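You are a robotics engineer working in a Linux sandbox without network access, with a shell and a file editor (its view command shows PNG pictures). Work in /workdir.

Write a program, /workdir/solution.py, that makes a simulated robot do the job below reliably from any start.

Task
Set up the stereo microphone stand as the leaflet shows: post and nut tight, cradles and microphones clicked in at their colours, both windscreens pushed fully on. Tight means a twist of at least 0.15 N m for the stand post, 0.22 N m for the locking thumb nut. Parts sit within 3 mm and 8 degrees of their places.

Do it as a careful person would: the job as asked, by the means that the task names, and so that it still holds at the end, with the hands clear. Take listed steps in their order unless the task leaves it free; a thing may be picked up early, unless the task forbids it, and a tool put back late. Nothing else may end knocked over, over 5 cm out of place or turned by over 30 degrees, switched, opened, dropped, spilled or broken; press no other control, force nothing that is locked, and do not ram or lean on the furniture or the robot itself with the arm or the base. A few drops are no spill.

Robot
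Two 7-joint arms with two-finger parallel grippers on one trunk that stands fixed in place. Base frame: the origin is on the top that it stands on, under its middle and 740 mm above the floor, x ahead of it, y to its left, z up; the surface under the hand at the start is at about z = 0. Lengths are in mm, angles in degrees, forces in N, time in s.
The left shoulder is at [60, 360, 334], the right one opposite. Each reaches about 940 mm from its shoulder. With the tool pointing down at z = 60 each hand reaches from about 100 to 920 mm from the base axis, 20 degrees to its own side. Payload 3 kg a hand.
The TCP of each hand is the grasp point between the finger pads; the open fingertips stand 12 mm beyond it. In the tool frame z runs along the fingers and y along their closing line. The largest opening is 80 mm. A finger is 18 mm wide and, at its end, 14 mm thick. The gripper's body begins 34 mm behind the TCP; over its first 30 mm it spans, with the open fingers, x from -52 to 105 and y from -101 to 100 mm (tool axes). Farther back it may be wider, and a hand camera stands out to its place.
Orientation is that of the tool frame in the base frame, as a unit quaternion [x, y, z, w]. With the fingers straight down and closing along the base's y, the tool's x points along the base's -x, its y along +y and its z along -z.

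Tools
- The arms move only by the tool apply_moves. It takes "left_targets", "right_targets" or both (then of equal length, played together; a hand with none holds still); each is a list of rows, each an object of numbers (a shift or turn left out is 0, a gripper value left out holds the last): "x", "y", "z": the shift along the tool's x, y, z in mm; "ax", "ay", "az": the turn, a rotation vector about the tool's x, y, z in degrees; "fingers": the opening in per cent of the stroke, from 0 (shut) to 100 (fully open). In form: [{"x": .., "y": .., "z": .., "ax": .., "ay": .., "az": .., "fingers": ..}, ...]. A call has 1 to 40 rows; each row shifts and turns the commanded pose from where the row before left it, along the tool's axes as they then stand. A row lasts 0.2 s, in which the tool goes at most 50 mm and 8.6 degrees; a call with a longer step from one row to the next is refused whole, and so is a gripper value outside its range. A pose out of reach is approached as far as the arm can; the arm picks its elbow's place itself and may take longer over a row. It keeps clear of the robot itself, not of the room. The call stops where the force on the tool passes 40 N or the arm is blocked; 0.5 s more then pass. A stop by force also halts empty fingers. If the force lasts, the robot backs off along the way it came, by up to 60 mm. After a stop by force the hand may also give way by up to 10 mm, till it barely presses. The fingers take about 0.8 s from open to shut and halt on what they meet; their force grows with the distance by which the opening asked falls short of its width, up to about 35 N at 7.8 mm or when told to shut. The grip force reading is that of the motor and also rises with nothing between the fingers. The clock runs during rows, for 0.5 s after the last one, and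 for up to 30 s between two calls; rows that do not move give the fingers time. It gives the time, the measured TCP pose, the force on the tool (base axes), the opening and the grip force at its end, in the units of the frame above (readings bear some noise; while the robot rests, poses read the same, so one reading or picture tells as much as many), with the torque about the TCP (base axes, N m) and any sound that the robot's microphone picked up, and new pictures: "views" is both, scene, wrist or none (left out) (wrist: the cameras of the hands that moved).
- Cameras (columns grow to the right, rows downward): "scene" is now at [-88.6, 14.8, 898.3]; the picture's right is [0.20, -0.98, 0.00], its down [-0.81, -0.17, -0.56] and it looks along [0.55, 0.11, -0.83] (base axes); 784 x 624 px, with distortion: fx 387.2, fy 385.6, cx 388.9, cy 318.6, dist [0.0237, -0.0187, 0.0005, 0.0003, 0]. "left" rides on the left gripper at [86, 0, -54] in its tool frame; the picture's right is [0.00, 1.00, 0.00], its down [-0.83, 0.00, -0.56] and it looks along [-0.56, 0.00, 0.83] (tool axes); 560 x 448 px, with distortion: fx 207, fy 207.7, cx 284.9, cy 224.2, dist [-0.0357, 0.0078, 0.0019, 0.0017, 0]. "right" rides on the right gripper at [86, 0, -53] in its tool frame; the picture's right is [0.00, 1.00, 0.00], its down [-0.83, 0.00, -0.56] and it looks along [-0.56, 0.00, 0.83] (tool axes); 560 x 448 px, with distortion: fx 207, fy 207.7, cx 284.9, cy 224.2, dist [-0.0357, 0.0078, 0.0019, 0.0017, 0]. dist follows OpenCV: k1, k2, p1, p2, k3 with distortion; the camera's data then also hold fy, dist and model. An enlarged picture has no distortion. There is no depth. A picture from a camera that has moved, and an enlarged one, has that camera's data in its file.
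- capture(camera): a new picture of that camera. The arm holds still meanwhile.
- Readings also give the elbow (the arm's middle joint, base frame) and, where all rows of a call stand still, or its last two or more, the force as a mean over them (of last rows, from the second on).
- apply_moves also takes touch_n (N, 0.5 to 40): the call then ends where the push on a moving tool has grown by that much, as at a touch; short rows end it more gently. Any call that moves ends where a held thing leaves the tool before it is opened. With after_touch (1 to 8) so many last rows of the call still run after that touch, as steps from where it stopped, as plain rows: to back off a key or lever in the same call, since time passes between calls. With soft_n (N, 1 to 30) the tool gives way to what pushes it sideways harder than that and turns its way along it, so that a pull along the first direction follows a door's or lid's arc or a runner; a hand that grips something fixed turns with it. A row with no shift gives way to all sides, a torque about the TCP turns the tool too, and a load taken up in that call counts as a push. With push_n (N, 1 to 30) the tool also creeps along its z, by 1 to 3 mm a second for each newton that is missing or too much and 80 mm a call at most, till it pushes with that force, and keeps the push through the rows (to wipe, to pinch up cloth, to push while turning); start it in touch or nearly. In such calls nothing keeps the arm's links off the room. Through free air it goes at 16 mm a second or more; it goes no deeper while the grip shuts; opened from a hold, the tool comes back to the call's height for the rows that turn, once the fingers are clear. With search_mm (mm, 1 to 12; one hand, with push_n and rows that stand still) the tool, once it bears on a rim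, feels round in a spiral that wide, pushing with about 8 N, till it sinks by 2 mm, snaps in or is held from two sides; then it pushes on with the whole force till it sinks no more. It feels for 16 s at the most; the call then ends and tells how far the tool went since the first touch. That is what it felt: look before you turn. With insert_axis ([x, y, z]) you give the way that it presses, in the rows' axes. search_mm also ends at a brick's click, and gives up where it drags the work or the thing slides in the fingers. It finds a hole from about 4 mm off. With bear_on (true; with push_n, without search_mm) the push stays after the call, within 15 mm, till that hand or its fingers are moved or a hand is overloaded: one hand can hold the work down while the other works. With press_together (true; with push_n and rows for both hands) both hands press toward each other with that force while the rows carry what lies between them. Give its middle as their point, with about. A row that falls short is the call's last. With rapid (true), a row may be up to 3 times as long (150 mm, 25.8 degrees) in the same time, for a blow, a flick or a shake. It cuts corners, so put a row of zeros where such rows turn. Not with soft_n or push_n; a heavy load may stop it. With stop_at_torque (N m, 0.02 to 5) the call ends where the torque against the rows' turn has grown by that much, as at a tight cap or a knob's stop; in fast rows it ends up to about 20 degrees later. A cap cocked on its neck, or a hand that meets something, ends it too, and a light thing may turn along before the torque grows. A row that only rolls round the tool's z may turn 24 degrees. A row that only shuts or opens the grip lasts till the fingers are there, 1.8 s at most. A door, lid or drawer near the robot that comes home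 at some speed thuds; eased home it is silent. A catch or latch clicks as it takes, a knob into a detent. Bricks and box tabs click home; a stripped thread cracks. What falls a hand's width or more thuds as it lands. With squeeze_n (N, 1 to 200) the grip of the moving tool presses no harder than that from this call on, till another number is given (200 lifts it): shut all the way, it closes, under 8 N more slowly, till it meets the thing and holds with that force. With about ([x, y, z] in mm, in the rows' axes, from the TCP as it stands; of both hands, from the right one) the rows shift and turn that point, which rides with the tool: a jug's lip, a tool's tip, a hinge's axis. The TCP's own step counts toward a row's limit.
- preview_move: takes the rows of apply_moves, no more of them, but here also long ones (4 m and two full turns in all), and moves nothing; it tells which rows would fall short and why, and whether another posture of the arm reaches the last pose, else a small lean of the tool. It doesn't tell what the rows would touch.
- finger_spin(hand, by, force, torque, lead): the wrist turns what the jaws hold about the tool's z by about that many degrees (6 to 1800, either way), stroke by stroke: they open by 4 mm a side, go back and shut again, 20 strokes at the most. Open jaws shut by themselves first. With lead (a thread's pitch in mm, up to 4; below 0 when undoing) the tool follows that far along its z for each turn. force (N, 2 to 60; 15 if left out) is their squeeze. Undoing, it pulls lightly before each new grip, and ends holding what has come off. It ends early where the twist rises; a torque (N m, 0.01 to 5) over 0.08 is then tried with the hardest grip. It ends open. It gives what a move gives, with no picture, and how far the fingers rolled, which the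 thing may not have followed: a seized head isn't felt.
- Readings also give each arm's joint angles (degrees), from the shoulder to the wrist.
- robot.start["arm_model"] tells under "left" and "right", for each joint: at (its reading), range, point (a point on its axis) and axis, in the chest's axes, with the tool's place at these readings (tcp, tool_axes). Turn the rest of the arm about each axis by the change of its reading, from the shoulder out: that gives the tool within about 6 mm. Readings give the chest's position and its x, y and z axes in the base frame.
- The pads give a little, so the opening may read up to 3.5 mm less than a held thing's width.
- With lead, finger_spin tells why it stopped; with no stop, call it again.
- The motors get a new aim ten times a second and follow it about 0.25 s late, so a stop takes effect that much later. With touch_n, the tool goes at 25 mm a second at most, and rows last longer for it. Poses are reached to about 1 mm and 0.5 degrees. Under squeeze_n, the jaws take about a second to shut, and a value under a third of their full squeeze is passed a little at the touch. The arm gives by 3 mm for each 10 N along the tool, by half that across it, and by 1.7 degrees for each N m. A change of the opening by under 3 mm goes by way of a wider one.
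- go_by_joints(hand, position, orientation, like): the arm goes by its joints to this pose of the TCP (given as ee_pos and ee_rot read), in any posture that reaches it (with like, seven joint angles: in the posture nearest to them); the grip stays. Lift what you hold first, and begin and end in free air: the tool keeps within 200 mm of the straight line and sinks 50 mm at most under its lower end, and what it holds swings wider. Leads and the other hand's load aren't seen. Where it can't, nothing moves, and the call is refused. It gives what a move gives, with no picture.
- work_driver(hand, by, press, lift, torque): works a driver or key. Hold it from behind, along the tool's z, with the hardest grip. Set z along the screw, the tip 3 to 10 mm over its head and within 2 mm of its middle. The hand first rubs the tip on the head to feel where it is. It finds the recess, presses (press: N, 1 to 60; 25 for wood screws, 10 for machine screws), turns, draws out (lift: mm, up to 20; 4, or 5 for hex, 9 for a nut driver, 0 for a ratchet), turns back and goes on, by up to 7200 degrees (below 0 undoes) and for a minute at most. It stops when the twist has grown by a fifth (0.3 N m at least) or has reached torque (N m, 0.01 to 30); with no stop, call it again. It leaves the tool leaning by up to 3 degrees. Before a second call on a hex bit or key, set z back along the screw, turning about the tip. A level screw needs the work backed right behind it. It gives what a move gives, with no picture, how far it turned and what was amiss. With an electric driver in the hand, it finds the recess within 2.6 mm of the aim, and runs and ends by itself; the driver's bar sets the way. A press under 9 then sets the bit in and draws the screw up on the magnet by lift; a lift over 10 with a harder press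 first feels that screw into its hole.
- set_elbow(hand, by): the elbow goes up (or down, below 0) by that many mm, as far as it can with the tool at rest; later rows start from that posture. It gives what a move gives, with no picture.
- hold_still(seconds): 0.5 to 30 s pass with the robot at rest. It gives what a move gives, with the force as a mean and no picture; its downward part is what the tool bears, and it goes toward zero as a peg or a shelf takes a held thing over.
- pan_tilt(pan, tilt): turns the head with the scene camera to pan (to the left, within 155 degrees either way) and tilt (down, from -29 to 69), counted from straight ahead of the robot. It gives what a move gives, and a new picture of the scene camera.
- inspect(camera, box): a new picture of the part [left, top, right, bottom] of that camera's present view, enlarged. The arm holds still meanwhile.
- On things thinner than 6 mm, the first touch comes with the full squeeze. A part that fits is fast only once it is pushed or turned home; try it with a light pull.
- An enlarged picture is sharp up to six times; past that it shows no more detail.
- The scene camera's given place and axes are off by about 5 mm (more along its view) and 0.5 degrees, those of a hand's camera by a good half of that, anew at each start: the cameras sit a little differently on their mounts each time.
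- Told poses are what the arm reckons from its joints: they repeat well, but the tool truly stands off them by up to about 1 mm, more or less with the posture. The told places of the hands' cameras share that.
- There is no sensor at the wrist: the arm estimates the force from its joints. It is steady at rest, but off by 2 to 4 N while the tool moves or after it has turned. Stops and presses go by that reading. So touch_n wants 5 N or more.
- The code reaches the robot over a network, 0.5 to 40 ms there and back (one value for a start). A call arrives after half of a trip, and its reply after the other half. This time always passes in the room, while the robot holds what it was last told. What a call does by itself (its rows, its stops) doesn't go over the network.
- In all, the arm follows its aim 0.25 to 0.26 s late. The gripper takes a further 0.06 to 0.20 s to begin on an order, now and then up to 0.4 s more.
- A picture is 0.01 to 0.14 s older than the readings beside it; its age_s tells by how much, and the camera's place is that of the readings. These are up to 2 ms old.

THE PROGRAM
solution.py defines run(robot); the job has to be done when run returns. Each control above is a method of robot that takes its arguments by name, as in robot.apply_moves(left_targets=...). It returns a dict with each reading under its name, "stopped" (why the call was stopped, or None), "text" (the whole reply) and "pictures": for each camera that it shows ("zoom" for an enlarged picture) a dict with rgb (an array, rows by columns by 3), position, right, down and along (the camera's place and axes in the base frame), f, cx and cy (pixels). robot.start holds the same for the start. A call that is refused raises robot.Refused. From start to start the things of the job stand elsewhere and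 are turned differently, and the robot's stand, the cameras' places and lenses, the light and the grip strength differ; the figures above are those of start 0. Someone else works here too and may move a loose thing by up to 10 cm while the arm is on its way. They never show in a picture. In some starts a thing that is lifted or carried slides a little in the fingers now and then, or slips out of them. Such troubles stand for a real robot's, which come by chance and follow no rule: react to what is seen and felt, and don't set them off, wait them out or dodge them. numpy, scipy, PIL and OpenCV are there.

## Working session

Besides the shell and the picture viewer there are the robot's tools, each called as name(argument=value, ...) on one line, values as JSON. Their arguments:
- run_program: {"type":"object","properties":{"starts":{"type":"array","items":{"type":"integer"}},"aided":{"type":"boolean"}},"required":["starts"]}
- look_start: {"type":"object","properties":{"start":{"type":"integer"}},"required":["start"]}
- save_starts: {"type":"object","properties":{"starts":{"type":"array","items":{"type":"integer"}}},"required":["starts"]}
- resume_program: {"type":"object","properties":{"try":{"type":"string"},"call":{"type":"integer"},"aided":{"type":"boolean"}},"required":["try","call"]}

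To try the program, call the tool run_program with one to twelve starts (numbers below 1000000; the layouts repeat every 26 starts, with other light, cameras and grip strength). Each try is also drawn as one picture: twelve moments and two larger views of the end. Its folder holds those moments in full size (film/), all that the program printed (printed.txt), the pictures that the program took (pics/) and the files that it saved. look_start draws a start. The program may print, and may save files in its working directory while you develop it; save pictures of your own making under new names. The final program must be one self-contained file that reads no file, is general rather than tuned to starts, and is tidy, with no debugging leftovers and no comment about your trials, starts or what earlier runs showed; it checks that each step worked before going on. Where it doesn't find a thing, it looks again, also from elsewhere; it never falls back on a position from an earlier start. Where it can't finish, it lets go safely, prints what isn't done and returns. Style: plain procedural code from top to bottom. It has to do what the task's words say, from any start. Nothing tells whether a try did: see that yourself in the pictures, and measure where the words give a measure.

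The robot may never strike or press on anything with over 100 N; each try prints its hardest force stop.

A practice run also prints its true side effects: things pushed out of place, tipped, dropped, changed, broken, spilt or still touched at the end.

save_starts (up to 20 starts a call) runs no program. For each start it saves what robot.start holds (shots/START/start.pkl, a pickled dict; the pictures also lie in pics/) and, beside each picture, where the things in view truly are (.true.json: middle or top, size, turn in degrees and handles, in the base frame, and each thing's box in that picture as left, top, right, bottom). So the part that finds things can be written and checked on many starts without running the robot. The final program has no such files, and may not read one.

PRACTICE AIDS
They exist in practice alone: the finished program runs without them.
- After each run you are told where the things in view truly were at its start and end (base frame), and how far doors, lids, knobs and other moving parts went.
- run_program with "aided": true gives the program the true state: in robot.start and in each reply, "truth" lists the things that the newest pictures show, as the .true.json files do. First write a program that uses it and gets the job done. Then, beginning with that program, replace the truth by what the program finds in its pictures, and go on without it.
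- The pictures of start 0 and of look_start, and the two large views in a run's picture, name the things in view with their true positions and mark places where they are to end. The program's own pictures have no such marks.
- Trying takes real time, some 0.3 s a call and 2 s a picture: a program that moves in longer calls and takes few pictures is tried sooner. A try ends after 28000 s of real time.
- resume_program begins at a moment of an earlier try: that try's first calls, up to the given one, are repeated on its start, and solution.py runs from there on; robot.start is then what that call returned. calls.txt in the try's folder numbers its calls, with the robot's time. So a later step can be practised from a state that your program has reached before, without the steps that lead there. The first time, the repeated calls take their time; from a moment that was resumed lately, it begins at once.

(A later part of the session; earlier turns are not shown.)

```bash
cd /workdir && cat src/65_survey.py src/70_handling.py
```

```text
# ----------------------------------------------------- looking over the bench

def nearest_hand(job, name):
    point = job.place[name][:3, 3]
    return min(fitters(name), key=lambda hand: norm(from_shoulder(job, hand, point)))


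def taken(job, name, T):
    """Whether another part is known to be where this one seems to be."""
    core = middle(SHAPES[name], T)
    P = core + 0.6 * (carry(T, SHAPES[name]['cloud'][::7]) - core)
    for other, where in job.place.items():
        if other != name and other not in HOLDERS:
            Q = carry(inv(where), P)
            within = [(Q @ s[:, :3].T + s[:, 3] < 0).all(1) for s in SHAPES[other]['solids']]
            if np.any(within, axis=0).mean() > 0.35:
                return True
    return False


def searches(job, views, name, reach):
    """Lists of finds: near where a part was, all over the bench each way up, and on its seat."""
    shape = SHAPES[name]
    if name in job.place:
        view = max(views, key=lambda view: share_in_view(view, shape, job.place[name]))
        yield [find_near(view, shape, job.place[name], reach)]
    spots = carry(job.board, lattice(np.arange(-195, 175, 3), spread(560, 3), 0))
    for other in set(job.place) - set(job.stand) - HOLDERS - {name}:
        spots = spots[KDTree(outline(job, other)[:, :2]).query(spots[:, :2])[0] > 4]
    spots[:, 2] = ground(job, spots)
    if name == 'bar':
        rest = job.place['bar rest'][:3, 3] if 'bar rest' in job.place else spots
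        spots[norm(spots - rest, axis=1) < 85, 2] = BOARD_TOP + REST_HEIGHT
    for up in shape['ups']:
        yield [find for view in views for find in find_anywhere(view, shape, up, spots)]
    if name in SEATS and SEATS[name][0] in job.stand:
        yield [find_near(view, shape, seat_of(job, name), 4) for view in views]


def look_for(job, views, name, reach=8, enough=0.82):
    """The frame of a loose part, or None. Places where it was missed before count for less."""
    best = (-np.inf, None)
    for finds in searches(job, views, name, reach):
        for sure, T in finds:
            doubt = sum(0.25 for p in job.misses[name] if norm(p - middle(SHAPES[name], T)) < 25)
            if sure > SURE and sure - doubt > best[0] + 0.02 and not taken(job, name, T):
                best = (sure - doubt, T)
        if best[0] > enough:
            break
    return best[1]


def head_views(job):
    thirds = [lattice((-190, 190), (y - 190, y + 190), (0, 40)) for y in (280, 0, -280)]
    return [zoom(job, 'scene', carry(job.board, third), 0) for third in thirds]


def hand_views(job):
    """Pictures of the whole board and its surroundings from the hands' cameras."""
    views = []
    for hand in SIDE:
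        for x, y in ((0, 440), (-60, 260), (80, 260), (80, 80), (-60, 80)):
            point = carry(job.board, (x, y * SIDE[hand], 0))
            overlook(job, hand, point + 90 * UP)
            views.append(zoom(job, hand, point + circle(190, 0, 12), 0))
        park(job, hand)
    return views


def move_stand(job, move):
    for name in job.stand:
        job.place[name] = move @ job.place[name]


def unseat(job, name):
    """Count a part as loose again."""
    job.stand.remove(name)
    job.done.discard(name)


def stand_score(job, view, move, shifts):
    """How well the picture suits the bar and all that is on it, after this move of the stand."""
    places = {name: move @ job.place[name] for name in job.stand[3:]}
    view = dict(view, screens=[(SHAPES[name], inv(T)) for name, T in places.items()])
    return sum((0.5 + colour_scores(view, SHAPES[name], T, shifts))
               * edge_scores(view, SHAPES[name], T, shifts, 3)
               for name, T in places.items() if name != 'nut').max()


def follow_stand(job):
    """Notice if the stand has been moved or turned, and move what is known of it along."""
    foot = job.place['foot']
    view = zoom(job, 'scene', carry(foot, circles(12, (190, 0), (190, 130))), 0)
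    shifts = lattice(spread(110, 3), spread(110, 3), 0)
    near = norm(shifts, axis=1) < 7
    scores = np.sqrt(colour_scores(view, SHAPES['foot'], foot, shifts)) * sum(
        edge_scores(view, SHAPES[name], job.place[name], shifts, 3)
        for name in job.stand[:5] if name != 'bar')
    if scores.max() > 1.2 * scores[near].max():
        move_stand(job, frame(shifts[scores.argmax()]))
    if 'bar' in job.stand:
        axis = frame(job.place['bar'][:3, 3])
        moves = [axis @ turn('z', yaw) @ inv(axis) for yaw in range(0, 360, 3)]
        scores = [stand_score(job, view, move, shifts[near]) for move in moves]
        if max(scores) > 1.3 * scores[0]:
            move_stand(job, moves[np.argmax(scores)])


def find_fallen(job, views):
    """Look on the bench for parts that were missed on the stand and can have come off."""
    for name in job.stand[:0:-1]:
        base = SEATS[name][0]
        captive = (name in job.done and base in ('foot', 'post')
                   or any(SEATS[other][0] == name for other in job.stand[1:]))
        if (job.misses[name] or job.misses[base]) and not captive:
            T = look_for(job, views, name)
            if T is not None and norm((T - job.place[name])[:3, 3]) > 50:
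                unseat(job, name)
                job.place[name] = T


def survey(job, wanted):
    """Bring the places of all things up to date, and make sure of the wanted one."""
    for hand in SIDE:
        park(job, hand)
    if job.stand:
        follow_stand(job)
    views = head_views(job)
    find_fallen(job, views)
    for name in (name for name in SHAPES if name not in job.stand and name not in HOLDERS):
        if name in job.place and 0.5 > max(share_unscreened(view, SHAPES[name], job.place[name])
                                           for view in views):
            continue
        T = look_for(job, views, name, enough=0.8 if name == wanted else 0.68)
        if name == wanted and (T is None or len(job.misses[name]) > 1):
            T = look_for(job, hand_views(job), name)
        job.place.pop(name, None)
        if T is not None:
            job.place[name] = T
    if 'bar' in job.place:
        job.place.setdefault('bar rest', raised(job.place['bar'], -REST_HEIGHT))
    if wanted not in job.place:
        raise Setback(f'the {wanted} is not to be seen')


def find_caddy(job):
    view = zoom(job, 'scene', carry(job.board, lattice((-165, 165), (-400, 400), 0)), 0)
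    T = find_slab(view, 'wood', raised(job.board, 5), (156, 385), (130, 100), spread(90, 4))
    view = zoom(job, 'scene', carry(T, SHAPES['caddy']['points']), 20)
    finds = [find_near(view, SHAPES['caddy'], raised(T, -5) @ turn('z', a), 12) for a in (0, 180)]
    job.place['caddy'] = max(finds, key=lambda find: find[0])[1]


def find_bench(job):
    """Find the board and the caddy, and learn how each camera shows the board's green."""
    for hand in SIDE:
        T = aside(job, hand)
        glide(job, hand, T, swivel=swivel_to(job, hand, T), opening=STROKE)
    job.lens['scene'] = told_view(call(job, 'pan_tilt', pan=0, tilt=56)['pictures']['scene'])
    within_reach = lattice(np.arange(350, 700, 10), spread(400, 10), BOARD_TOP)
    job.tone = {camera: board_tone(lens, within_reach) for camera, lens in job.lens.items()}
    view = dict(job.lens['scene'], C=job.lens['scene']['C'] @ job.fix['scene'])
    view['board tone'] = job.tone['scene']
    job.board = find_slab(view, 'green', frame((550, 0, BOARD_TOP)), (400, 700), (165, 400),
                          spread(12, 1.5))
    find_caddy(job)


def calibrate(job, hand):
    """Learn how a hand's camera sits, from the fingers and from four sides of the foot's stud."""
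    foot, fingers = SHAPES['foot'], fingers_shape(STROKE)
    overlook(job, hand, middle(foot, job.place['foot']))
    T = tool(job, hand)
    tips = [zoom(job, hand, carry(T, lattice((-10, 10), (side * 36, side * 64), (-18, 10))), 0)
            for side in (-1, 1)]
    tips = [dict(view, screens=[]) for view in tips]
    shifts = lattice(spread(7, 0.7), spread(7, 0.7), spread(15, 1.4))
    scores = sum(edge_scores(v, fingers, T, -shifts @ v['C'][:3, :3].T, 0.8, 60) for v in tips)
    rough = frame(shifts[scores.argmax()])
    x, _ = adjust(lambda x: [(v, fingers, T, v['C'] @ rough @ twist(x)) for v in tips],
                  (3, 3, 3, 0.3, 0.3, 0.3), (1, 0.7, 0.5, 0.3, 0.2))
    job.fix[hand] = job.fix[hand] @ rough @ twist(x)
    tips = [dict(view, C=view['C'] @ rough @ twist(x)) for view in tips]

    views = [zoom(job, hand, outline(job, 'foot'), 35)]
    sure, F = find_near(views[0], foot, job.place['foot'], 36)
    if sure < 0.4:
        raise Setback('the foot is not where it was')
    F = job.place['foot'] = frame(np.r_[F[:2, 3], BOARD_TOP])
    stud = carry(F, 33 * UP)
    for roll, pitch, ahead in ((70, 20, (0, 0, 90)), (-30, -12, (20, 25, 110)),
                               (-130, 15, (0, 0, 90))):
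        yaw = heading(job, hand, stud) + SIDE[hand] * roll
        X = downward(stud, yaw) @ turn('y', pitch) @ inv(frame(ahead))
        travel(job, hand, raised(X, headroom(job, hand, [X], 20)), rest=2)
        views.append(zoom(job, hand, stud + circles(12, (14, -10), (6, 10)), 9))
    x, met = adjust(lambda x: [(v, fingers, T, v['C'] @ twist(x[:6])) for v in tips]
                    + [(v, foot, frame(x[6:]) @ F, v['C'] @ twist(x[:6])) for v in views],
                    (1, 1, 1, 0.3, 0.3, 0.3, 3, 3, 3), (2, 1.5, 1, 0.7, 0.5, 0.5))
    if met[:2].max() < 0.5 or np.median(met[2:]) < 0.5:
        raise Setback(f'the {hand} camera could not be calibrated')
    job.fix[hand] = job.fix[hand] @ twist(x[:6])
    return F[:3, 3] + x[6:]


def get_ready(job):
    """Find the bench, and make the three cameras agree on where the foot stands.

    The foot's frame is turned so that both hands will have room at the microphones."""
    find_bench(job)
    survey(job, 'foot')
    seen = {'scene': job.place['foot'][:3, 3]}
    for hand in SIDE:
        seen[hand] = calibrate(job, hand)
        park(job, hand)
    if norm(seen['left'] - seen['right']) > 6:
        raise Setback('the foot was moved')
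    foot = np.r_[(seen['left'] + seen['right'])[:2] / 2, BOARD_TOP]
    for hand in SIDE:
        job.offset[hand] = job.offset[hand] + foot - seen[hand]
        job.aim[hand] = frame(foot - seen[hand]) @ job.aim[hand]
    C = job.lens['scene']['C'] @ job.fix['scene']
    job.fix['scene'] = job.fix['scene'] @ swing(*carry(inv(C), [seen['scene'], foot]))
    yaw = np.clip((norm(from_shoulder(job, 'left', foot)) - 720) / 8, -30, 0)
    job.place, job.stand = {'foot': frame(foot) @ turn('z', yaw)}, ['foot']
    view = zoom(job, 'scene', outline(job, 'foot'), 40)
    job.offset['scene'], _ = adjust(
        lambda x: [(view, SHAPES['foot'], frame(foot), frame(x) @ view['C'])],
        (6, 6, 6), (2, 1.5, 1, 0.7))
    find_bench(job)


# ------------------------------------------------------------ handling parts

def rested(job, name, T):
    """T upright where it nearly is so, and on the ground where it nearly is there."""
    pivot = frame(middle(SHAPES[name], T))
    if angle(T[:3, 2], UP) < 3.5:
        T = pivot @ swing(T[:3, 2], UP) @ inv(pivot) @ T
    drop = ground(job, pivot[None, :3, 3])[0] - carry(T, SHAPES[name]['cloud'])[:, 2].min()
    return raised(T, drop) if -2.5 < drop < 3.5 else T


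def look_down_on(job, hand, name):
    """Measure a loose part and its neighbours from above."""
    overlook(job, hand, middle(SHAPES[name], job.place[name]))
    view = zoom(job, hand, outline(job, name), 55)
    T = look_for(job, [view], name, 18)
    if T is None:
        job.misses[name].append(middle(SHAPES[name], job.place.pop(name)))
        raise Setback(f'the {name} is not where it was')
    job.place[name] = T
    for other in set(job.place) - set(job.stand) - {name}:
        if share_in_view(view, SHAPES[other], job.place[other]) > 0.3:
            T, met = refit([view], SHAPES[other], job.place[other], (4, 4, 0.2, 0, 0, 1),
                           (6, 5, 4, 3, 2, 1))
            if met > 0.4:
                job.place[other] = T
    return view


def close_on(job, hand, T, across):
    """Come in along the fingers to T, and shut them on something of this width."""
    try:
        glide(job, hand, T @ frame((0, 0, -4)), pace=5, touch_n=12)
        settle(job, hand, T)
        opening = width(job, hand)
        set_fingers(job, hand, 0)
        if not 0.55 * across < width(job, hand) < across + 1.5:
            set_fingers(job, hand, opening)
            raise Setback('the fingers did not close on the part alone')
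    except Setback:
        job.bad_grips.append(T)
        glide(job, hand, T @ frame((0, 0, -50)), pace=20)
        raise


def squared(shape, grip):
    """The grip once the fingers have pressed the part's flanks flat against their pads."""
    flank = unit(grip[:3, 1] * (1, 1, 0))
    flank = flank.round() if shape['period'] else flank
    return frame(grip[:3, 3], (swing(grip[:3, 1], flank) @ grip)[:3, :3])


def pick_up(job, hand, name):
    """Take a loose part by the best grip that there is room for."""
    shape = SHAPES[name]
    views = [look_down_on(job, hand, name)]
    job.place[name] = rested(job, name, job.place[name])
    for looked_twice in (False, True):
        _, T, opening, across = plan_grip(job, hand, name, job.place[name])
        if T is None:
            raise Setback(f'the {hand} hand has no room to take the {name}')
        hover = T @ frame((0, 0, -55))
        if norm(untwist(inv(job.aim[hand]) @ hover)) > 12:
            travel(job, hand, hover, opening=opening, rest=2)
        else:
            glide(job, hand, hover, opening=opening)
        if not looked_twice:
            views.append(zoom(job, hand, outline(job, name), 10))
            sure, found = polish(views, shape, job.place[name])
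            if max(sure, polish(views[1:], shape, found)[0]) < 0.4:
                raise Setback(f'the {name} has moved')
            job.place[name] = rested(job, name, found)
    close_on(job, hand, T, across)
    job.held[hand] = (name, squared(shape, inv(job.place.pop(name)) @ tool(job, hand)))
    job.misses[name].clear()
    glide(job, hand, raised(T, 65), pace=20)


def find_close_up(views, shape, T, axes, reach, give):
    """Find a part near T in close pictures; reach and give are shifts and turns in `axes`."""
    local = inv(axes) @ T
    turns = lattice(*[spread(r, 3) for r in reach[3:]])
    shifts = lattice(*[spread(r, 1) for r in reach[:3]]) @ axes[:3, :3].T
    frames = [axes @ twist(np.r_[0, 0, 0, t]) @ local for t in turns]
    scores = np.array([sum(edge_scores(v, shape, F, shifts, 1) for v in views) for F in frames])
    far = frame(shifts[scores.max(0).argmax()]) @ frames[scores.max(1).argmax()]
    near, met = refit(views, shape, T, give, (1.5, 1, 0.7, 0.5, 0.4), axes)
    far, far_met = refit(views, shape, far, give, (1.5, 1, 0.7, 0.5, 0.4), axes)
    return (far, far_met) if far_met > met + 0.08 else (near, met)


def look_in_hand(job, hand):
    """Measure how the held part sits between the fingers."""
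    name, grip = job.held[hand]
    shape, T = SHAPES[name], tool(job, hand)
    P = carry(inv(grip), shape['cloud'])
    P = P[(P[:, 2] > -16) & (np.abs(P[:, 0]) < 65)]
    view = zoom(job, hand, carry(T, P), 9, colours=False)
    found, met = find_close_up([view], shape, T @ inv(grip), T, (9, 0, 9, 0, 21, 0),
                               (2, 1, 2, 0.3, 3, 1))
    if met < 0.35:
        raise Setback(f'the {name} is not seen in the fingers')
    job.held[hand] = (name, inv(found) @ T)


def close_views(job, hand, points, T):
    """Two pictures of these points, with the tool to either side of T."""
    stations = [T @ frame((0, y, 0)) for y in (-28, 28)]
    lift = headroom(job, hand, stations)
    travel(job, hand, raised(stations[0], lift), rest=2)
    views = [zoom(job, hand, points, 8, colours=False)]
    glide(job, hand, raised(stations[1], lift), pace=25, rest=2)
    return views + [zoom(job, hand, points, 8, colours=False)]


def locate(job, views, name, about):
    """The frame of a part of the stand, as close pictures around a point show it."""
    give = np.array(FREEDOM[name.split()[-1]])
    T, met = find_close_up(views, SHAPES[name], job.place[name], frame(about), 3 * give, give)
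    if met < 0.3:
        job.misses[name].append(about)
        raise Setback(f'the {name} is not seen in its place')
    job.misses[name].clear()
    return T


def measure(job, hand, name, about, station):
    """Measure a part of the stand around a point; if it has moved, all of the stand has."""
    P = outline(job, name)
    P = P[norm(P - about, axis=1) < (45 if name in ('bar', 'foot', 'post') else 110)]
    T = locate(job, close_views(job, hand, P[P[:, 2] > BOARD_TOP + 22], station), name, about)
    move = untwist(frame(-about) @ T @ inv(job.place[name]) @ frame(about)) * (1, 1, 0, 0, 0, 1)
    if norm(move) > 2:
        move_stand(job, frame(about) @ twist(move) @ frame(-about))
    job.place[name] = T


def line_up(job, hand, name):
    """Measure the held part and its seat; gives the tool frame that seats the part."""
    base, _, slide = SEATS[name]
    goal, grip = seat_of(job, name), job.held[hand][1]
    T = seating(job, hand, name, grip, width(job, hand), obstacles(job))[1]
    if T is None:
        raise Setback(f'the {name} cannot be put on as it is held')
    spin = inv(raised(goal, 2)) @ T @ inv(grip)
    above = raised(T, slide + 22)
    if 'windscreen' in name:
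        above = frame(-25 * goal[:3, 2]) @ above
    measure(job, hand, base, carry(goal, slide * UP) if name in THREADS else goal[:3, 3], above)
    look_in_hand(job, hand)
    T = seat_of(job, name) @ spin @ job.held[hand][1]
    if gap(np.vstack([finger_boxes(width(job, hand)), HAND_BOXES]), raised(T, 1),
           obstacles(job)) == 0:
        raise Setback(f'the {name} has slid too far in the fingers')
    return T


def feed(job, hand, T, start, end, lag=2.0):
    """Lower the tool in short steps between two heights over T, till something holds it up.

    Gives the height that it got to."""
    for height in np.linspace(start, end, int((start - end) / 3) + 2)[1:]:
        play(job, hand, way(job.aim[hand], raised(T, height), 1.6), rest=1)
        reached = tool(job, hand)[2, 3] - T[2, 3]
        if reached - height > lag:
            break
    return reached


def slide_on(job, hand, name, stop, push):
    """Slide the held part down till it is `stop` mm short of its seat, and lean on it a little."""
    slide = SEATS[name][2]
    for nudges in (((0, 0), (0.8, 0), (-0.8, 0)), ((0, 0), (0, 0.8), (0, -0.8))):
        seat = line_up(job, hand, name)
        glide(job, hand, raised(seat, slide + 12), pace=20)
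        for nudge in nudges:
            T = frame(carry(turn('z', yaw_of(seat)), nudge + (0,))) @ seat
            settle(job, hand, raised(T, slide + 2))
            clips = job.clips
            if feed(job, hand, T, slide + 2, stop - push) < stop + 1.8 or job.clips > clips:
                join_stand(job, hand, name)
                return
            play(job, hand, way(job.aim[hand], raised(T, slide + 5), 4))
        glide(job, hand, raised(seat, slide + 22), pace=20)
    raise Setback(f'the {name} does not go on')


def let_go(job, hand):
    """Open the fingers a little and draw them out."""
    set_fingers(job, hand, width(job, hand) + 12)
    back_away(job, hand)


def leave(job, hand):
    """Note that the held part now rests where it is."""
    name, grip = job.held.pop(hand)
    job.place[name] = tool(job, hand) @ inv(grip)


def join_stand(job, hand, name):
    leave(job, hand)
    job.place[name] = frame(job.place[name][:3, 3], seat_of(job, name)[:3, :3])
    job.stand.append(name)


def take_hold(job, hand, name, T, across):
    """Measure a part of the stand afresh, and shut the fingers on it at about T."""
    grip = inv(job.place[name]) @ T
    set_fingers(job, hand, across + 20)
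    measure(job, hand, name, T[:3, 3], raised(T, 50))
    T = job.place[name] @ grip
    glide(job, hand, raised(T, 45))
    close_on(job, hand, T, across)


def take_off(job, hand, name, T, across):
    """Lift a part off the stand again, gripping it at about T."""
    take_hold(job, hand, name, T, across)
    unseat(job, name)
    T = tool(job, hand)
    job.held[hand] = (name, inv(job.place.pop(name)) @ T)
    play(job, hand, way(job.aim[hand], raised(T, 14), 1.0))
    glide(job, hand, raised(T, 35), pace=15)


def back_away(job, hand):
    glide(job, hand, job.aim[hand] @ frame((0, 0, -48)), pace=15)


def lean_on(job, hand, T, force):
    """Lower the fingers from just above T till they push down with this force or a clip takes."""
    settle(job, hand, raised(T, 3.5))
    idle, clips = feel(job, hand, raised(T, 2.5))[2], job.clips
    for height in np.arange(1.0, -10.0, -0.8):
        if feel(job, hand, raised(T, height))[2] - idle > force or job.clips > clips:
            return
    raise Setback('the fingers met nothing to press on')


def free_spots(job, hand, radius):
    """Six spots of the board with room for a part of this radius, each with a cost."""
    spots = carry(job.board, lattice(spread(100, 20), spread(360, 20), 0))
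    spots = spots[SIDE[hand] * spots[:, 1] > -130]
    slabs = carry(job.board, lattice(spread(175, 10), spread(410, 10), 0))
    cloud = np.vstack([obstacles(job), slabs[ground(job, slabs) != BOARD_TOP]])
    costs = 300 / np.clip(KDTree(cloud[:, :2]).query(spots[:, :2])[0] - radius, 1, 80)
    for i, spot in enumerate(spots):
        T = downward(spot, heading(job, hand, spot))
        costs[i] += (norm(from_shoulder(job, hand, spot)) / 30 + min(strain(job, hand, T), 1000)
                     + 30 * (forearm_gap(job, hand, T) < 40))
    best = []
    for _ in range(6):
        best.append((costs.min(), spots[costs.argmin()]))
        costs[norm(spots - best[-1][1], axis=1) < 70] = np.inf
    return best


def resting_on(shape, R, spot):
    """The frame of a part with the axes R that touches the ground at this spot."""
    return frame(spot - np.r_[middle(shape, R)[:2], carry(R, shape['cloud'])[:, 2].min()]) @ R


def steadied(shape, R):
    """The axes that a part takes on when it is let go with the axes R."""
    tip = min(resting_tilts(shape) - angle(R[:3, 2], UP), key=abs)
    return twist(np.r_[0, 0, 0, tip * unit(np.cross(UP, R[:3, 2]))]) @ R


def layings(job, hand, spot):
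    """The three best ways to set the held part down on a spot: cost, tool frame, part's frame."""
    name, grip = job.held[hand]
    shape, cloud = SHAPES[name], obstacles(job)
    seat, yaw = seat_of(job, name), heading(job, hand, spot)
    handy = seat[:3, 2] + 0.5 * turn('z', yaw)[:3, 0]
    options = []
    for roll in range(0, 360, 30):
        for cost, lean in ways_to_lay(shape, grip)[:6]:
            R = downward((0, 0, 0), yaw + roll) @ turn('y', lean) @ inv(grip)
            cost += (angle(R[:3, 2], handy) + (name == 'bar') * angle(R[:3, 0], seat[:3, 0])) / 6
            more, T = easiest(job, hand, [resting_on(shape, R, spot) @ grip],
                              [width(job, hand) + 12], cloud)
            if T is not None:
                options.append((cost + more, T, resting_on(shape, steadied(shape, R), spot)))
                break
    return sorted(options, key=lambda option: option[0])[:3]


def put_aside(job, hand):
    """Set what the hand holds down on the board, where and how it is best taken up again."""
    name = job.held[hand][0]
    spots = free_spots(job, hand, np.ptp(SHAPES[name]['cloud'], axis=0).max() / 2)
    options = [(np.inf, downward(spots[0][1] + 14 * UP, heading(job, hand, spots[0][1])))]
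    for cost, spot in spots:
        for more, T, place in layings(job, hand, spot):
            options.append((cost + more + best_hand(job, name, place)[0], T))
    T = min(options, key=lambda option: option[0])[1]
    travel(job, hand, raised(T, 20))
    feed(job, hand, T, 20, -1)
    leave(job, hand)
    let_go(job, hand)


def fetch(job, name):
    """Pick a part up, ready to be seated; one that lies badly is first set down a better way.

    Gives the hand that holds it."""
    for _ in range(4):
        _, hand = best_hand(job, name, job.place[name])
        park(job, OTHER[hand])
        pick_up(job, hand, name)
        grip = job.held[hand][1]
        if seating(job, hand, name, grip, width(job, hand), obstacles(job))[1] is not None:
            return hand
        look_in_hand(job, hand)
        put_aside(job, hand)
    raise Setback(f'the {name} cannot be taken the right way round')
```

```bash
cd /workdir && cat src/80_steps.py; time python3 dev/mock.py 3 0.05 2>&1 | tail -15
```

```text
# ------------------------------------------------------- the leaflet's steps

def above(job, hand, name):
    """A tool frame from which the hand's camera has a close view of a part of the stand."""
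    P = outline(job, name)
    point = np.r_[middle(SHAPES[name], job.place[name])[:2], P[:, 2].max() + 40]
    T = downward(point, yaw_of(job.aim[hand]))
    handy = norm(job.aim[hand][:3, 3] - point) < 120 and abs(wrist_angle(job, hand, T) + 45) < 152
    return T if handy else downward(point, heading(job, hand, point))


def misfit(job, hand, name):
    """Look how many mm a part of the stand sits off its place; a tilt counts as well."""
    base = SEATS[name][0]
    station = above(job, hand, name)
    if name.endswith(('microphone', 'windscreen')):
        views = close_views(job, hand, np.vstack([outline(job, name), outline(job, base)]), station)
        for part in (base, name):
            job.place[part] = locate(job, views, part, middle(SHAPES[part], job.place[part]))
    else:
        measure(job, hand, name, station[:3, 3] - 55 * UP, station)
    off = inv(seat_of(job, name)) @ job.place[name]
    return max(norm(off[:3, 3]), angle(off[:3, 2], UP) / 2)


def confirm(job, hand, name):
    off = misfit(job, hand, name)
    if off > IN_PLACE:
        if name not in THREADS and 'windscreen' not in name:
            unseat(job, name)
        raise Setback(f'the {name} sits {off:.1f} mm off its place')


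def spin(job, hand, by, torque):
    """Turn what is between the fingers clockwise; tells whether it held this torque."""
    reply = call(job, 'finger_spin', hand=hand, by=by, force=20, torque=torque, lead=PITCH)
    job.aim[hand] = tool(job, hand)
    return 'rose to the torque' in reply['text']


def tighten(job, hand, tight):
    """Run a thread down, then give it a firm last twist."""
    for _ in range(3):
        if spin(job, hand, 900, 1.1 * tight):
            if spin(job, hand, 25, 1.35 * tight) or spin(job, hand, 25, 1.1 * tight):
                return True
    return False


def screw_on(job, hand, name):
    tight, length = THREADS[name]
    _, across, in_line = SHAPES[name]['grips'][0]
    if hand in job.held:
        slide_on(job, hand, name, length, 1.5)
    point, T = (job.place[name] @ in_line)[:3, 3], tool(job, hand)
    if norm((T[:3, 3] - point) * (1, 1, 0.5)) > 2 or angle(T[:3, 2], -UP) > 2.5:
        let_go(job, hand)
        take_hold(job, hand, name, downward(point, heading(job, hand, point)), across)
    job.place[name] = seat_of(job, name)
    firm = tighten(job, hand, tight)
    back_away(job, hand)
    confirm(job, hand, name)
    if not firm:
        raise Setback(f'the {name} does not get tight')


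def lay_on(job, hand, name):
    if hand in job.held:
        slide_on(job, hand, name, 0, 0.8)
        let_go(job, hand)
    confirm(job, hand, name)


def new_clips(job):
    """How many more clips are shut than the finished parts account for."""
    return job.clips - sum(name.endswith(('cradle', 'microphone')) for name in job.done)


def press_home(job, hand, name):
    """Press on top of a cradle or a microphone with the fingertips."""
    T = raised(above(job, hand, name), -28)
    glide(job, hand, raised(T, 20), pace=20, opening=12 * ('cradle' in name), rest=2)
    lean_on(job, hand, T, 8.5)
    play(job, hand, way(job.aim[hand], raised(T, 5), 3))
    glide(job, hand, raised(T, 25), pace=15, opening=STROKE)


def click_cradle(job, hand, name):
    if hand in job.held:
        slide_on(job, hand, name, 0, 2.5)
        let_go(job, hand)
    confirm(job, hand, name)
    if new_clips(job) < 1:
        press_home(job, hand, name)
    if new_clips(job) < 1:
        unseat(job, name)
        raise Setback(f'the {name} does not click in')


def turn_round(job, hand, name):
    """Draw a cradle off its peg and click it on again the other way round."""
    ways = [(job.place[name] @ turn('z', a) @ grip, across) for a in (0, 180)
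            for _, across, grip in SHAPES[name]['grips'] if angle(grip[:3, 2], -UP) < 1]
    T, across = min(ways, key=lambda way: strain(job, hand, way[0]) - way[1]
                    + strain(job, hand, way[0] @ turn('z', 180)))
    take_off(job, hand, name, T, across)
    T = job.aim[hand] @ turn('z', 180)
    glide(job, hand, T, swivel=swivel_to(job, hand, T))
    click_cradle(job, hand, name)
    job.done.add(name)


def click_microphone(job, hand, name):
    """A cradle's clip takes the microphone one way round only, though its ends look alike."""
    for _ in range(3):
        if hand in job.held:
            slide_on(job, hand, name, 0.5, 0)
            let_go(job, hand)
        if new_clips(job) < 1:
            confirm(job, hand, name)
            press_home(job, hand, name)
        if new_clips(job) > 0 and misfit(job, hand, name) < IN_PLACE:
            return
        P = job.place[name]
        ways = [downward(carry(P, -30 * UP) + 3 * UP, bearing(P[:3, 2]) + a) for a in (0, 180)]
        take_off(job, hand, name, min(ways, key=lambda T: strain(job, hand, T)), 20)
        park(job, hand)
        turn_round(job, OTHER[hand], SEATS[name][0])
        park(job, OTHER[hand])
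    raise Setback(f'the {name} does not click in')


def mend_clips(job):
    """Press the clips home again after one was heard to let go."""
    survey(job, 'foot')
    hand = nearest_hand(job, 'foot')
    for name in ('red microphone', 'white microphone'):
        name = name if name in job.stand else SEATS[name][0]
        if name in job.stand and new_clips(job) < 0:
            confirm(job, hand, name)
            press_home(job, hand, name)
    job.clips -= min(0, new_clips(job))


def hold_down(job, hand, name):
    """Keep a microphone in its clip with the shut fingertips, slanting in over its tail."""
    T = job.place[name]
    T = (downward(carry(T, (0, 0, -3)) + 10 * UP, bearing(T[:3, 2])) @ turn('y', -50)
         @ frame((-9, 0, -12)))
    waiting = raised(T @ frame((0, 0, -90)), 30)
    set_fingers(job, hand, 0)
    swing_arm(job, hand, waiting, [10, 0, 10, 130, 80, 60, -140])
    job.retreat[hand] = [raised(T, 12), waiting]
    glide(job, hand, raised(T, 12), pace=25)
    lean_on(job, hand, T, 7)


def withdraw(job, hand):
    """Take a hand out of close quarters by the way that was noted for it."""
    for T in job.retreat.pop(hand, []):
        glide(job, hand, frame(T[:3, 3], job.aim[hand][:3, :3]), pace=12)


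def ease_along(job, hand, T, axis, stops, most, give_way):
    """Step toward T along the axis, through these distances from it, with `most` N at most.

    Gives the distance that is left."""
    settle(job, hand, frame((stops[0] + 2.5) * axis) @ T)
    idle = np.mean([feel(job, hand, frame((stops[0] + d) * axis) @ T) for d in (1.5, 1, 0.5)], 0)
    for stop in stops:
        force = feel(job, hand, frame(stop * axis) @ T) - idle
        sideways = force - (force @ axis) * axis
        if force @ axis > most:
            break
        if give_way and stop < stops[0] - 2 and norm(sideways) > 1.5:
            T = frame(0.3 * unit(sideways)) @ T
    return axis @ (tool(job, hand) - T)[:3, 3]


def slip_over(job, hand, name):
    """Ease the held windscreen onto the microphone's head, far enough for it to stay there."""
    microphone, _, slide = SEATS[name]
    T = line_up(job, hand, name)
    seat, axis = T @ inv(job.held[hand][1]), job.place[microphone][:3, 2]
    glide(job, hand, frame((slide + 12) * axis + 50 * UP) @ T, pace=25)
    glide(job, hand, frame((slide + 12) * axis) @ T, pace=20)
    job.retreat[hand] = [job.aim[hand]]
    hold_down(job, OTHER[hand], microphone)
    stops = slide - np.r_[np.arange(-1, 3, 0.5), np.arange(3, 21, 1.5)]
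    for up, side in ((0, 0), (0, 1), (0, -1), (-1, 0), (1, 0), *product((-1, 1), repeat=2),
                     (-2, 0), (2, 0)):
        look_in_hand(job, hand)
        T = frame(0.9 * (up * UP + side * np.cross(UP, axis))) @ seat @ job.held[hand][1]
        if ease_along(job, hand, T, axis, stops, 3, True) < slide - 12:
            join_stand(job, hand, name)
            set_fingers(job, hand, width(job, hand) + 12)
            return
        play(job, hand, way(job.aim[hand], frame((slide + 5) * axis) @ T, 2))
    raise Setback(f'the {name} does not go on')


def push_home(job, hand, name):
    """Push a windscreen on till it bottoms, with the side of the fingertips."""
    microphone, helper = SEATS[name][0], OTHER[hand]
    seat = seat_of(job, name)
    axis = seat[:3, 2]
    T = (downward(carry(seat, 48 * UP) - 3 * UP, bearing(-axis)) @ turn('y', -6)
         @ frame((9, 0, -12)))
    behind = frame(30 * axis) @ T
    if helper not in job.retreat:
        travel(job, hand, raised(behind, 60))
        hold_down(job, helper, microphone)
    glide(job, hand, behind, pace=15)
    job.retreat[hand] = [behind, raised(behind, 60)]
    set_fingers(job, hand, 0)
    left = 21
    for most in (4.5, 5.5, 6.5, 7.5):
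        stops = np.r_[np.arange(left + 2, 2, -2.5), np.arange(1.5, -3, -0.7)]
        left = ease_along(job, hand, T, axis, stops, most, False)
        if left < 0.3:
            break
    job.place[name] = frame(max(left, 0) * axis) @ seat
    withdraw(job, hand)
    withdraw(job, helper)
    park(job, helper)
    set_fingers(job, hand, STROKE)


def push_windscreen(job, hand, name):
    microphone = SEATS[name][0]
    if hand in job.held:
        slip_over(job, hand, name)
    else:
        measure(job, hand, microphone, job.place[microphone][:3, 3], above(job, hand, name))
    push_home(job, hand, name)
    confirm(job, hand, name)


def try_threads(job):
    """Twist the nut once more, which tries the post as well, after all the pushing on the bar."""
    hand = nearest_hand(job, 'nut')
    _, across, in_line = SHAPES['nut']['grips'][0]
    survey(job, 'nut')
    T = downward((job.place['nut'] @ in_line)[:3, 3] + 2 * UP, bearing(job.place['bar'][:, 0]) + 12)
    take_hold(job, hand, 'nut', T, across)
    firm = spin(job, hand, 25, 1.1 * THREADS['nut'][0])
    back_away(job, hand)
    if not firm:
        raise Setback('the nut did not hold its twist')


STEPS = [(screw_on, ['post']), (lay_on, ['ring']), (lay_on, ['bar']), (screw_on, ['nut']),
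         (click_cradle, ['red cradle', 'white cradle']),
         (click_microphone, ['red microphone', 'white microphone']),
         (push_windscreen, ['first windscreen', 'second windscreen'])]


def fit_part(job, fitting, name):
    survey(job, name)
    if SEATS[name][0] not in job.stand:
        raise Setback(f'the {SEATS[name][0]} has come off')
    hand = nearest_hand(job, name) if name in job.stand else fetch(job, name)
    fitting(job, hand, name)
    job.done.add(name)
    print(f'The {name} is on.')


def clear_hands(job):
    """Leave both hands empty, open and aside."""
    for hand in ('right', 'left'):
        withdraw(job, hand)
    for hand in sorted(SIDE, key=lambda hand: (hand in job.held, SIDE[hand] * job.aim[hand][1, 3])):
        if hand in job.held:
            put_aside(job, hand)
        park(job, hand)
        set_fingers(job, hand, STROKE)


def attempt(job, action, *arguments):
    """Do something; after a setback, say so and make the hands free. Tells whether it worked."""
    try:
        action(job, *arguments)
        return True
    except Setback as setback:
        print(f'Setback: {setback}.')
    for _ in range(3):
        try:
            clear_hands(job)
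            break
        except Setback as setback:
            print(f'Setback: {setback}.')
    return False


def assemble(job):
    """Go through the steps in order, and stop at one that cannot be done; gives what is left."""
    tries = dict.fromkeys([*SEATS, 'clips', 'threads'], 0)
    ready = any(attempt(job, get_ready) for _ in range(4))
    while ready and max(tries.values()) < 7:
        steps = [step for step in STEPS if not job.done.issuperset(step[1])]
        if new_clips(job) < 0:
            tries['clips'] += 1
            attempt(job, mend_clips)
        elif steps:
            fitting, names = steps[0]
            name = min((name for name in names if name not in job.done), key=tries.get)
            tries[name] += not attempt(job, fit_part, fitting, name)
        elif attempt(job, try_threads) and new_clips(job) >= 0:
            return []
        else:
            tries['threads'] += 2
    return [name for name in SEATS if name not in job.done] or ['last check of threads and clips']


def new_job(robot):
    """All that is known of the robot and of the things."""
    lenses = {camera: told_view(picture) for camera, picture in robot.start['pictures'].items()}
    job = SimpleNamespace(
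        robot=robot, readings=dict(robot.start), clips=0, lens=lenses, tone={},
        fix={camera: np.eye(4) for camera in lenses},
        offset={camera: np.zeros(3) for camera in lenses},
        board=None, place={}, stand=[], done=set(), held={}, retreat={}, bad_grips=[],
        misses={name: [] for name in SHAPES})
    job.aim = {hand: tool(job, hand) for hand in SIDE}
    job.mount = {hand: inv(job.aim[hand]) @ lenses[hand]['C'] for hand in SIDE}
    return job


def run(robot):
    job = new_job(robot)
    left = assemble(job)
    attempt(job, clear_hands)
    print('Not done: ' + ', '.join(left) + '.' if left else 'The stand is set up.')
The post is on.
The ring is on.
The bar is on.
The nut is on.
The red cradle is on.
The white cradle is on.
The red microphone is on.
The white microphone is on.
The first windscreen is on.
The second windscreen is on.
The stand is set up.
calls 552
real	0m18.408s
user	0m18.444s
sys	0m0.039s
```

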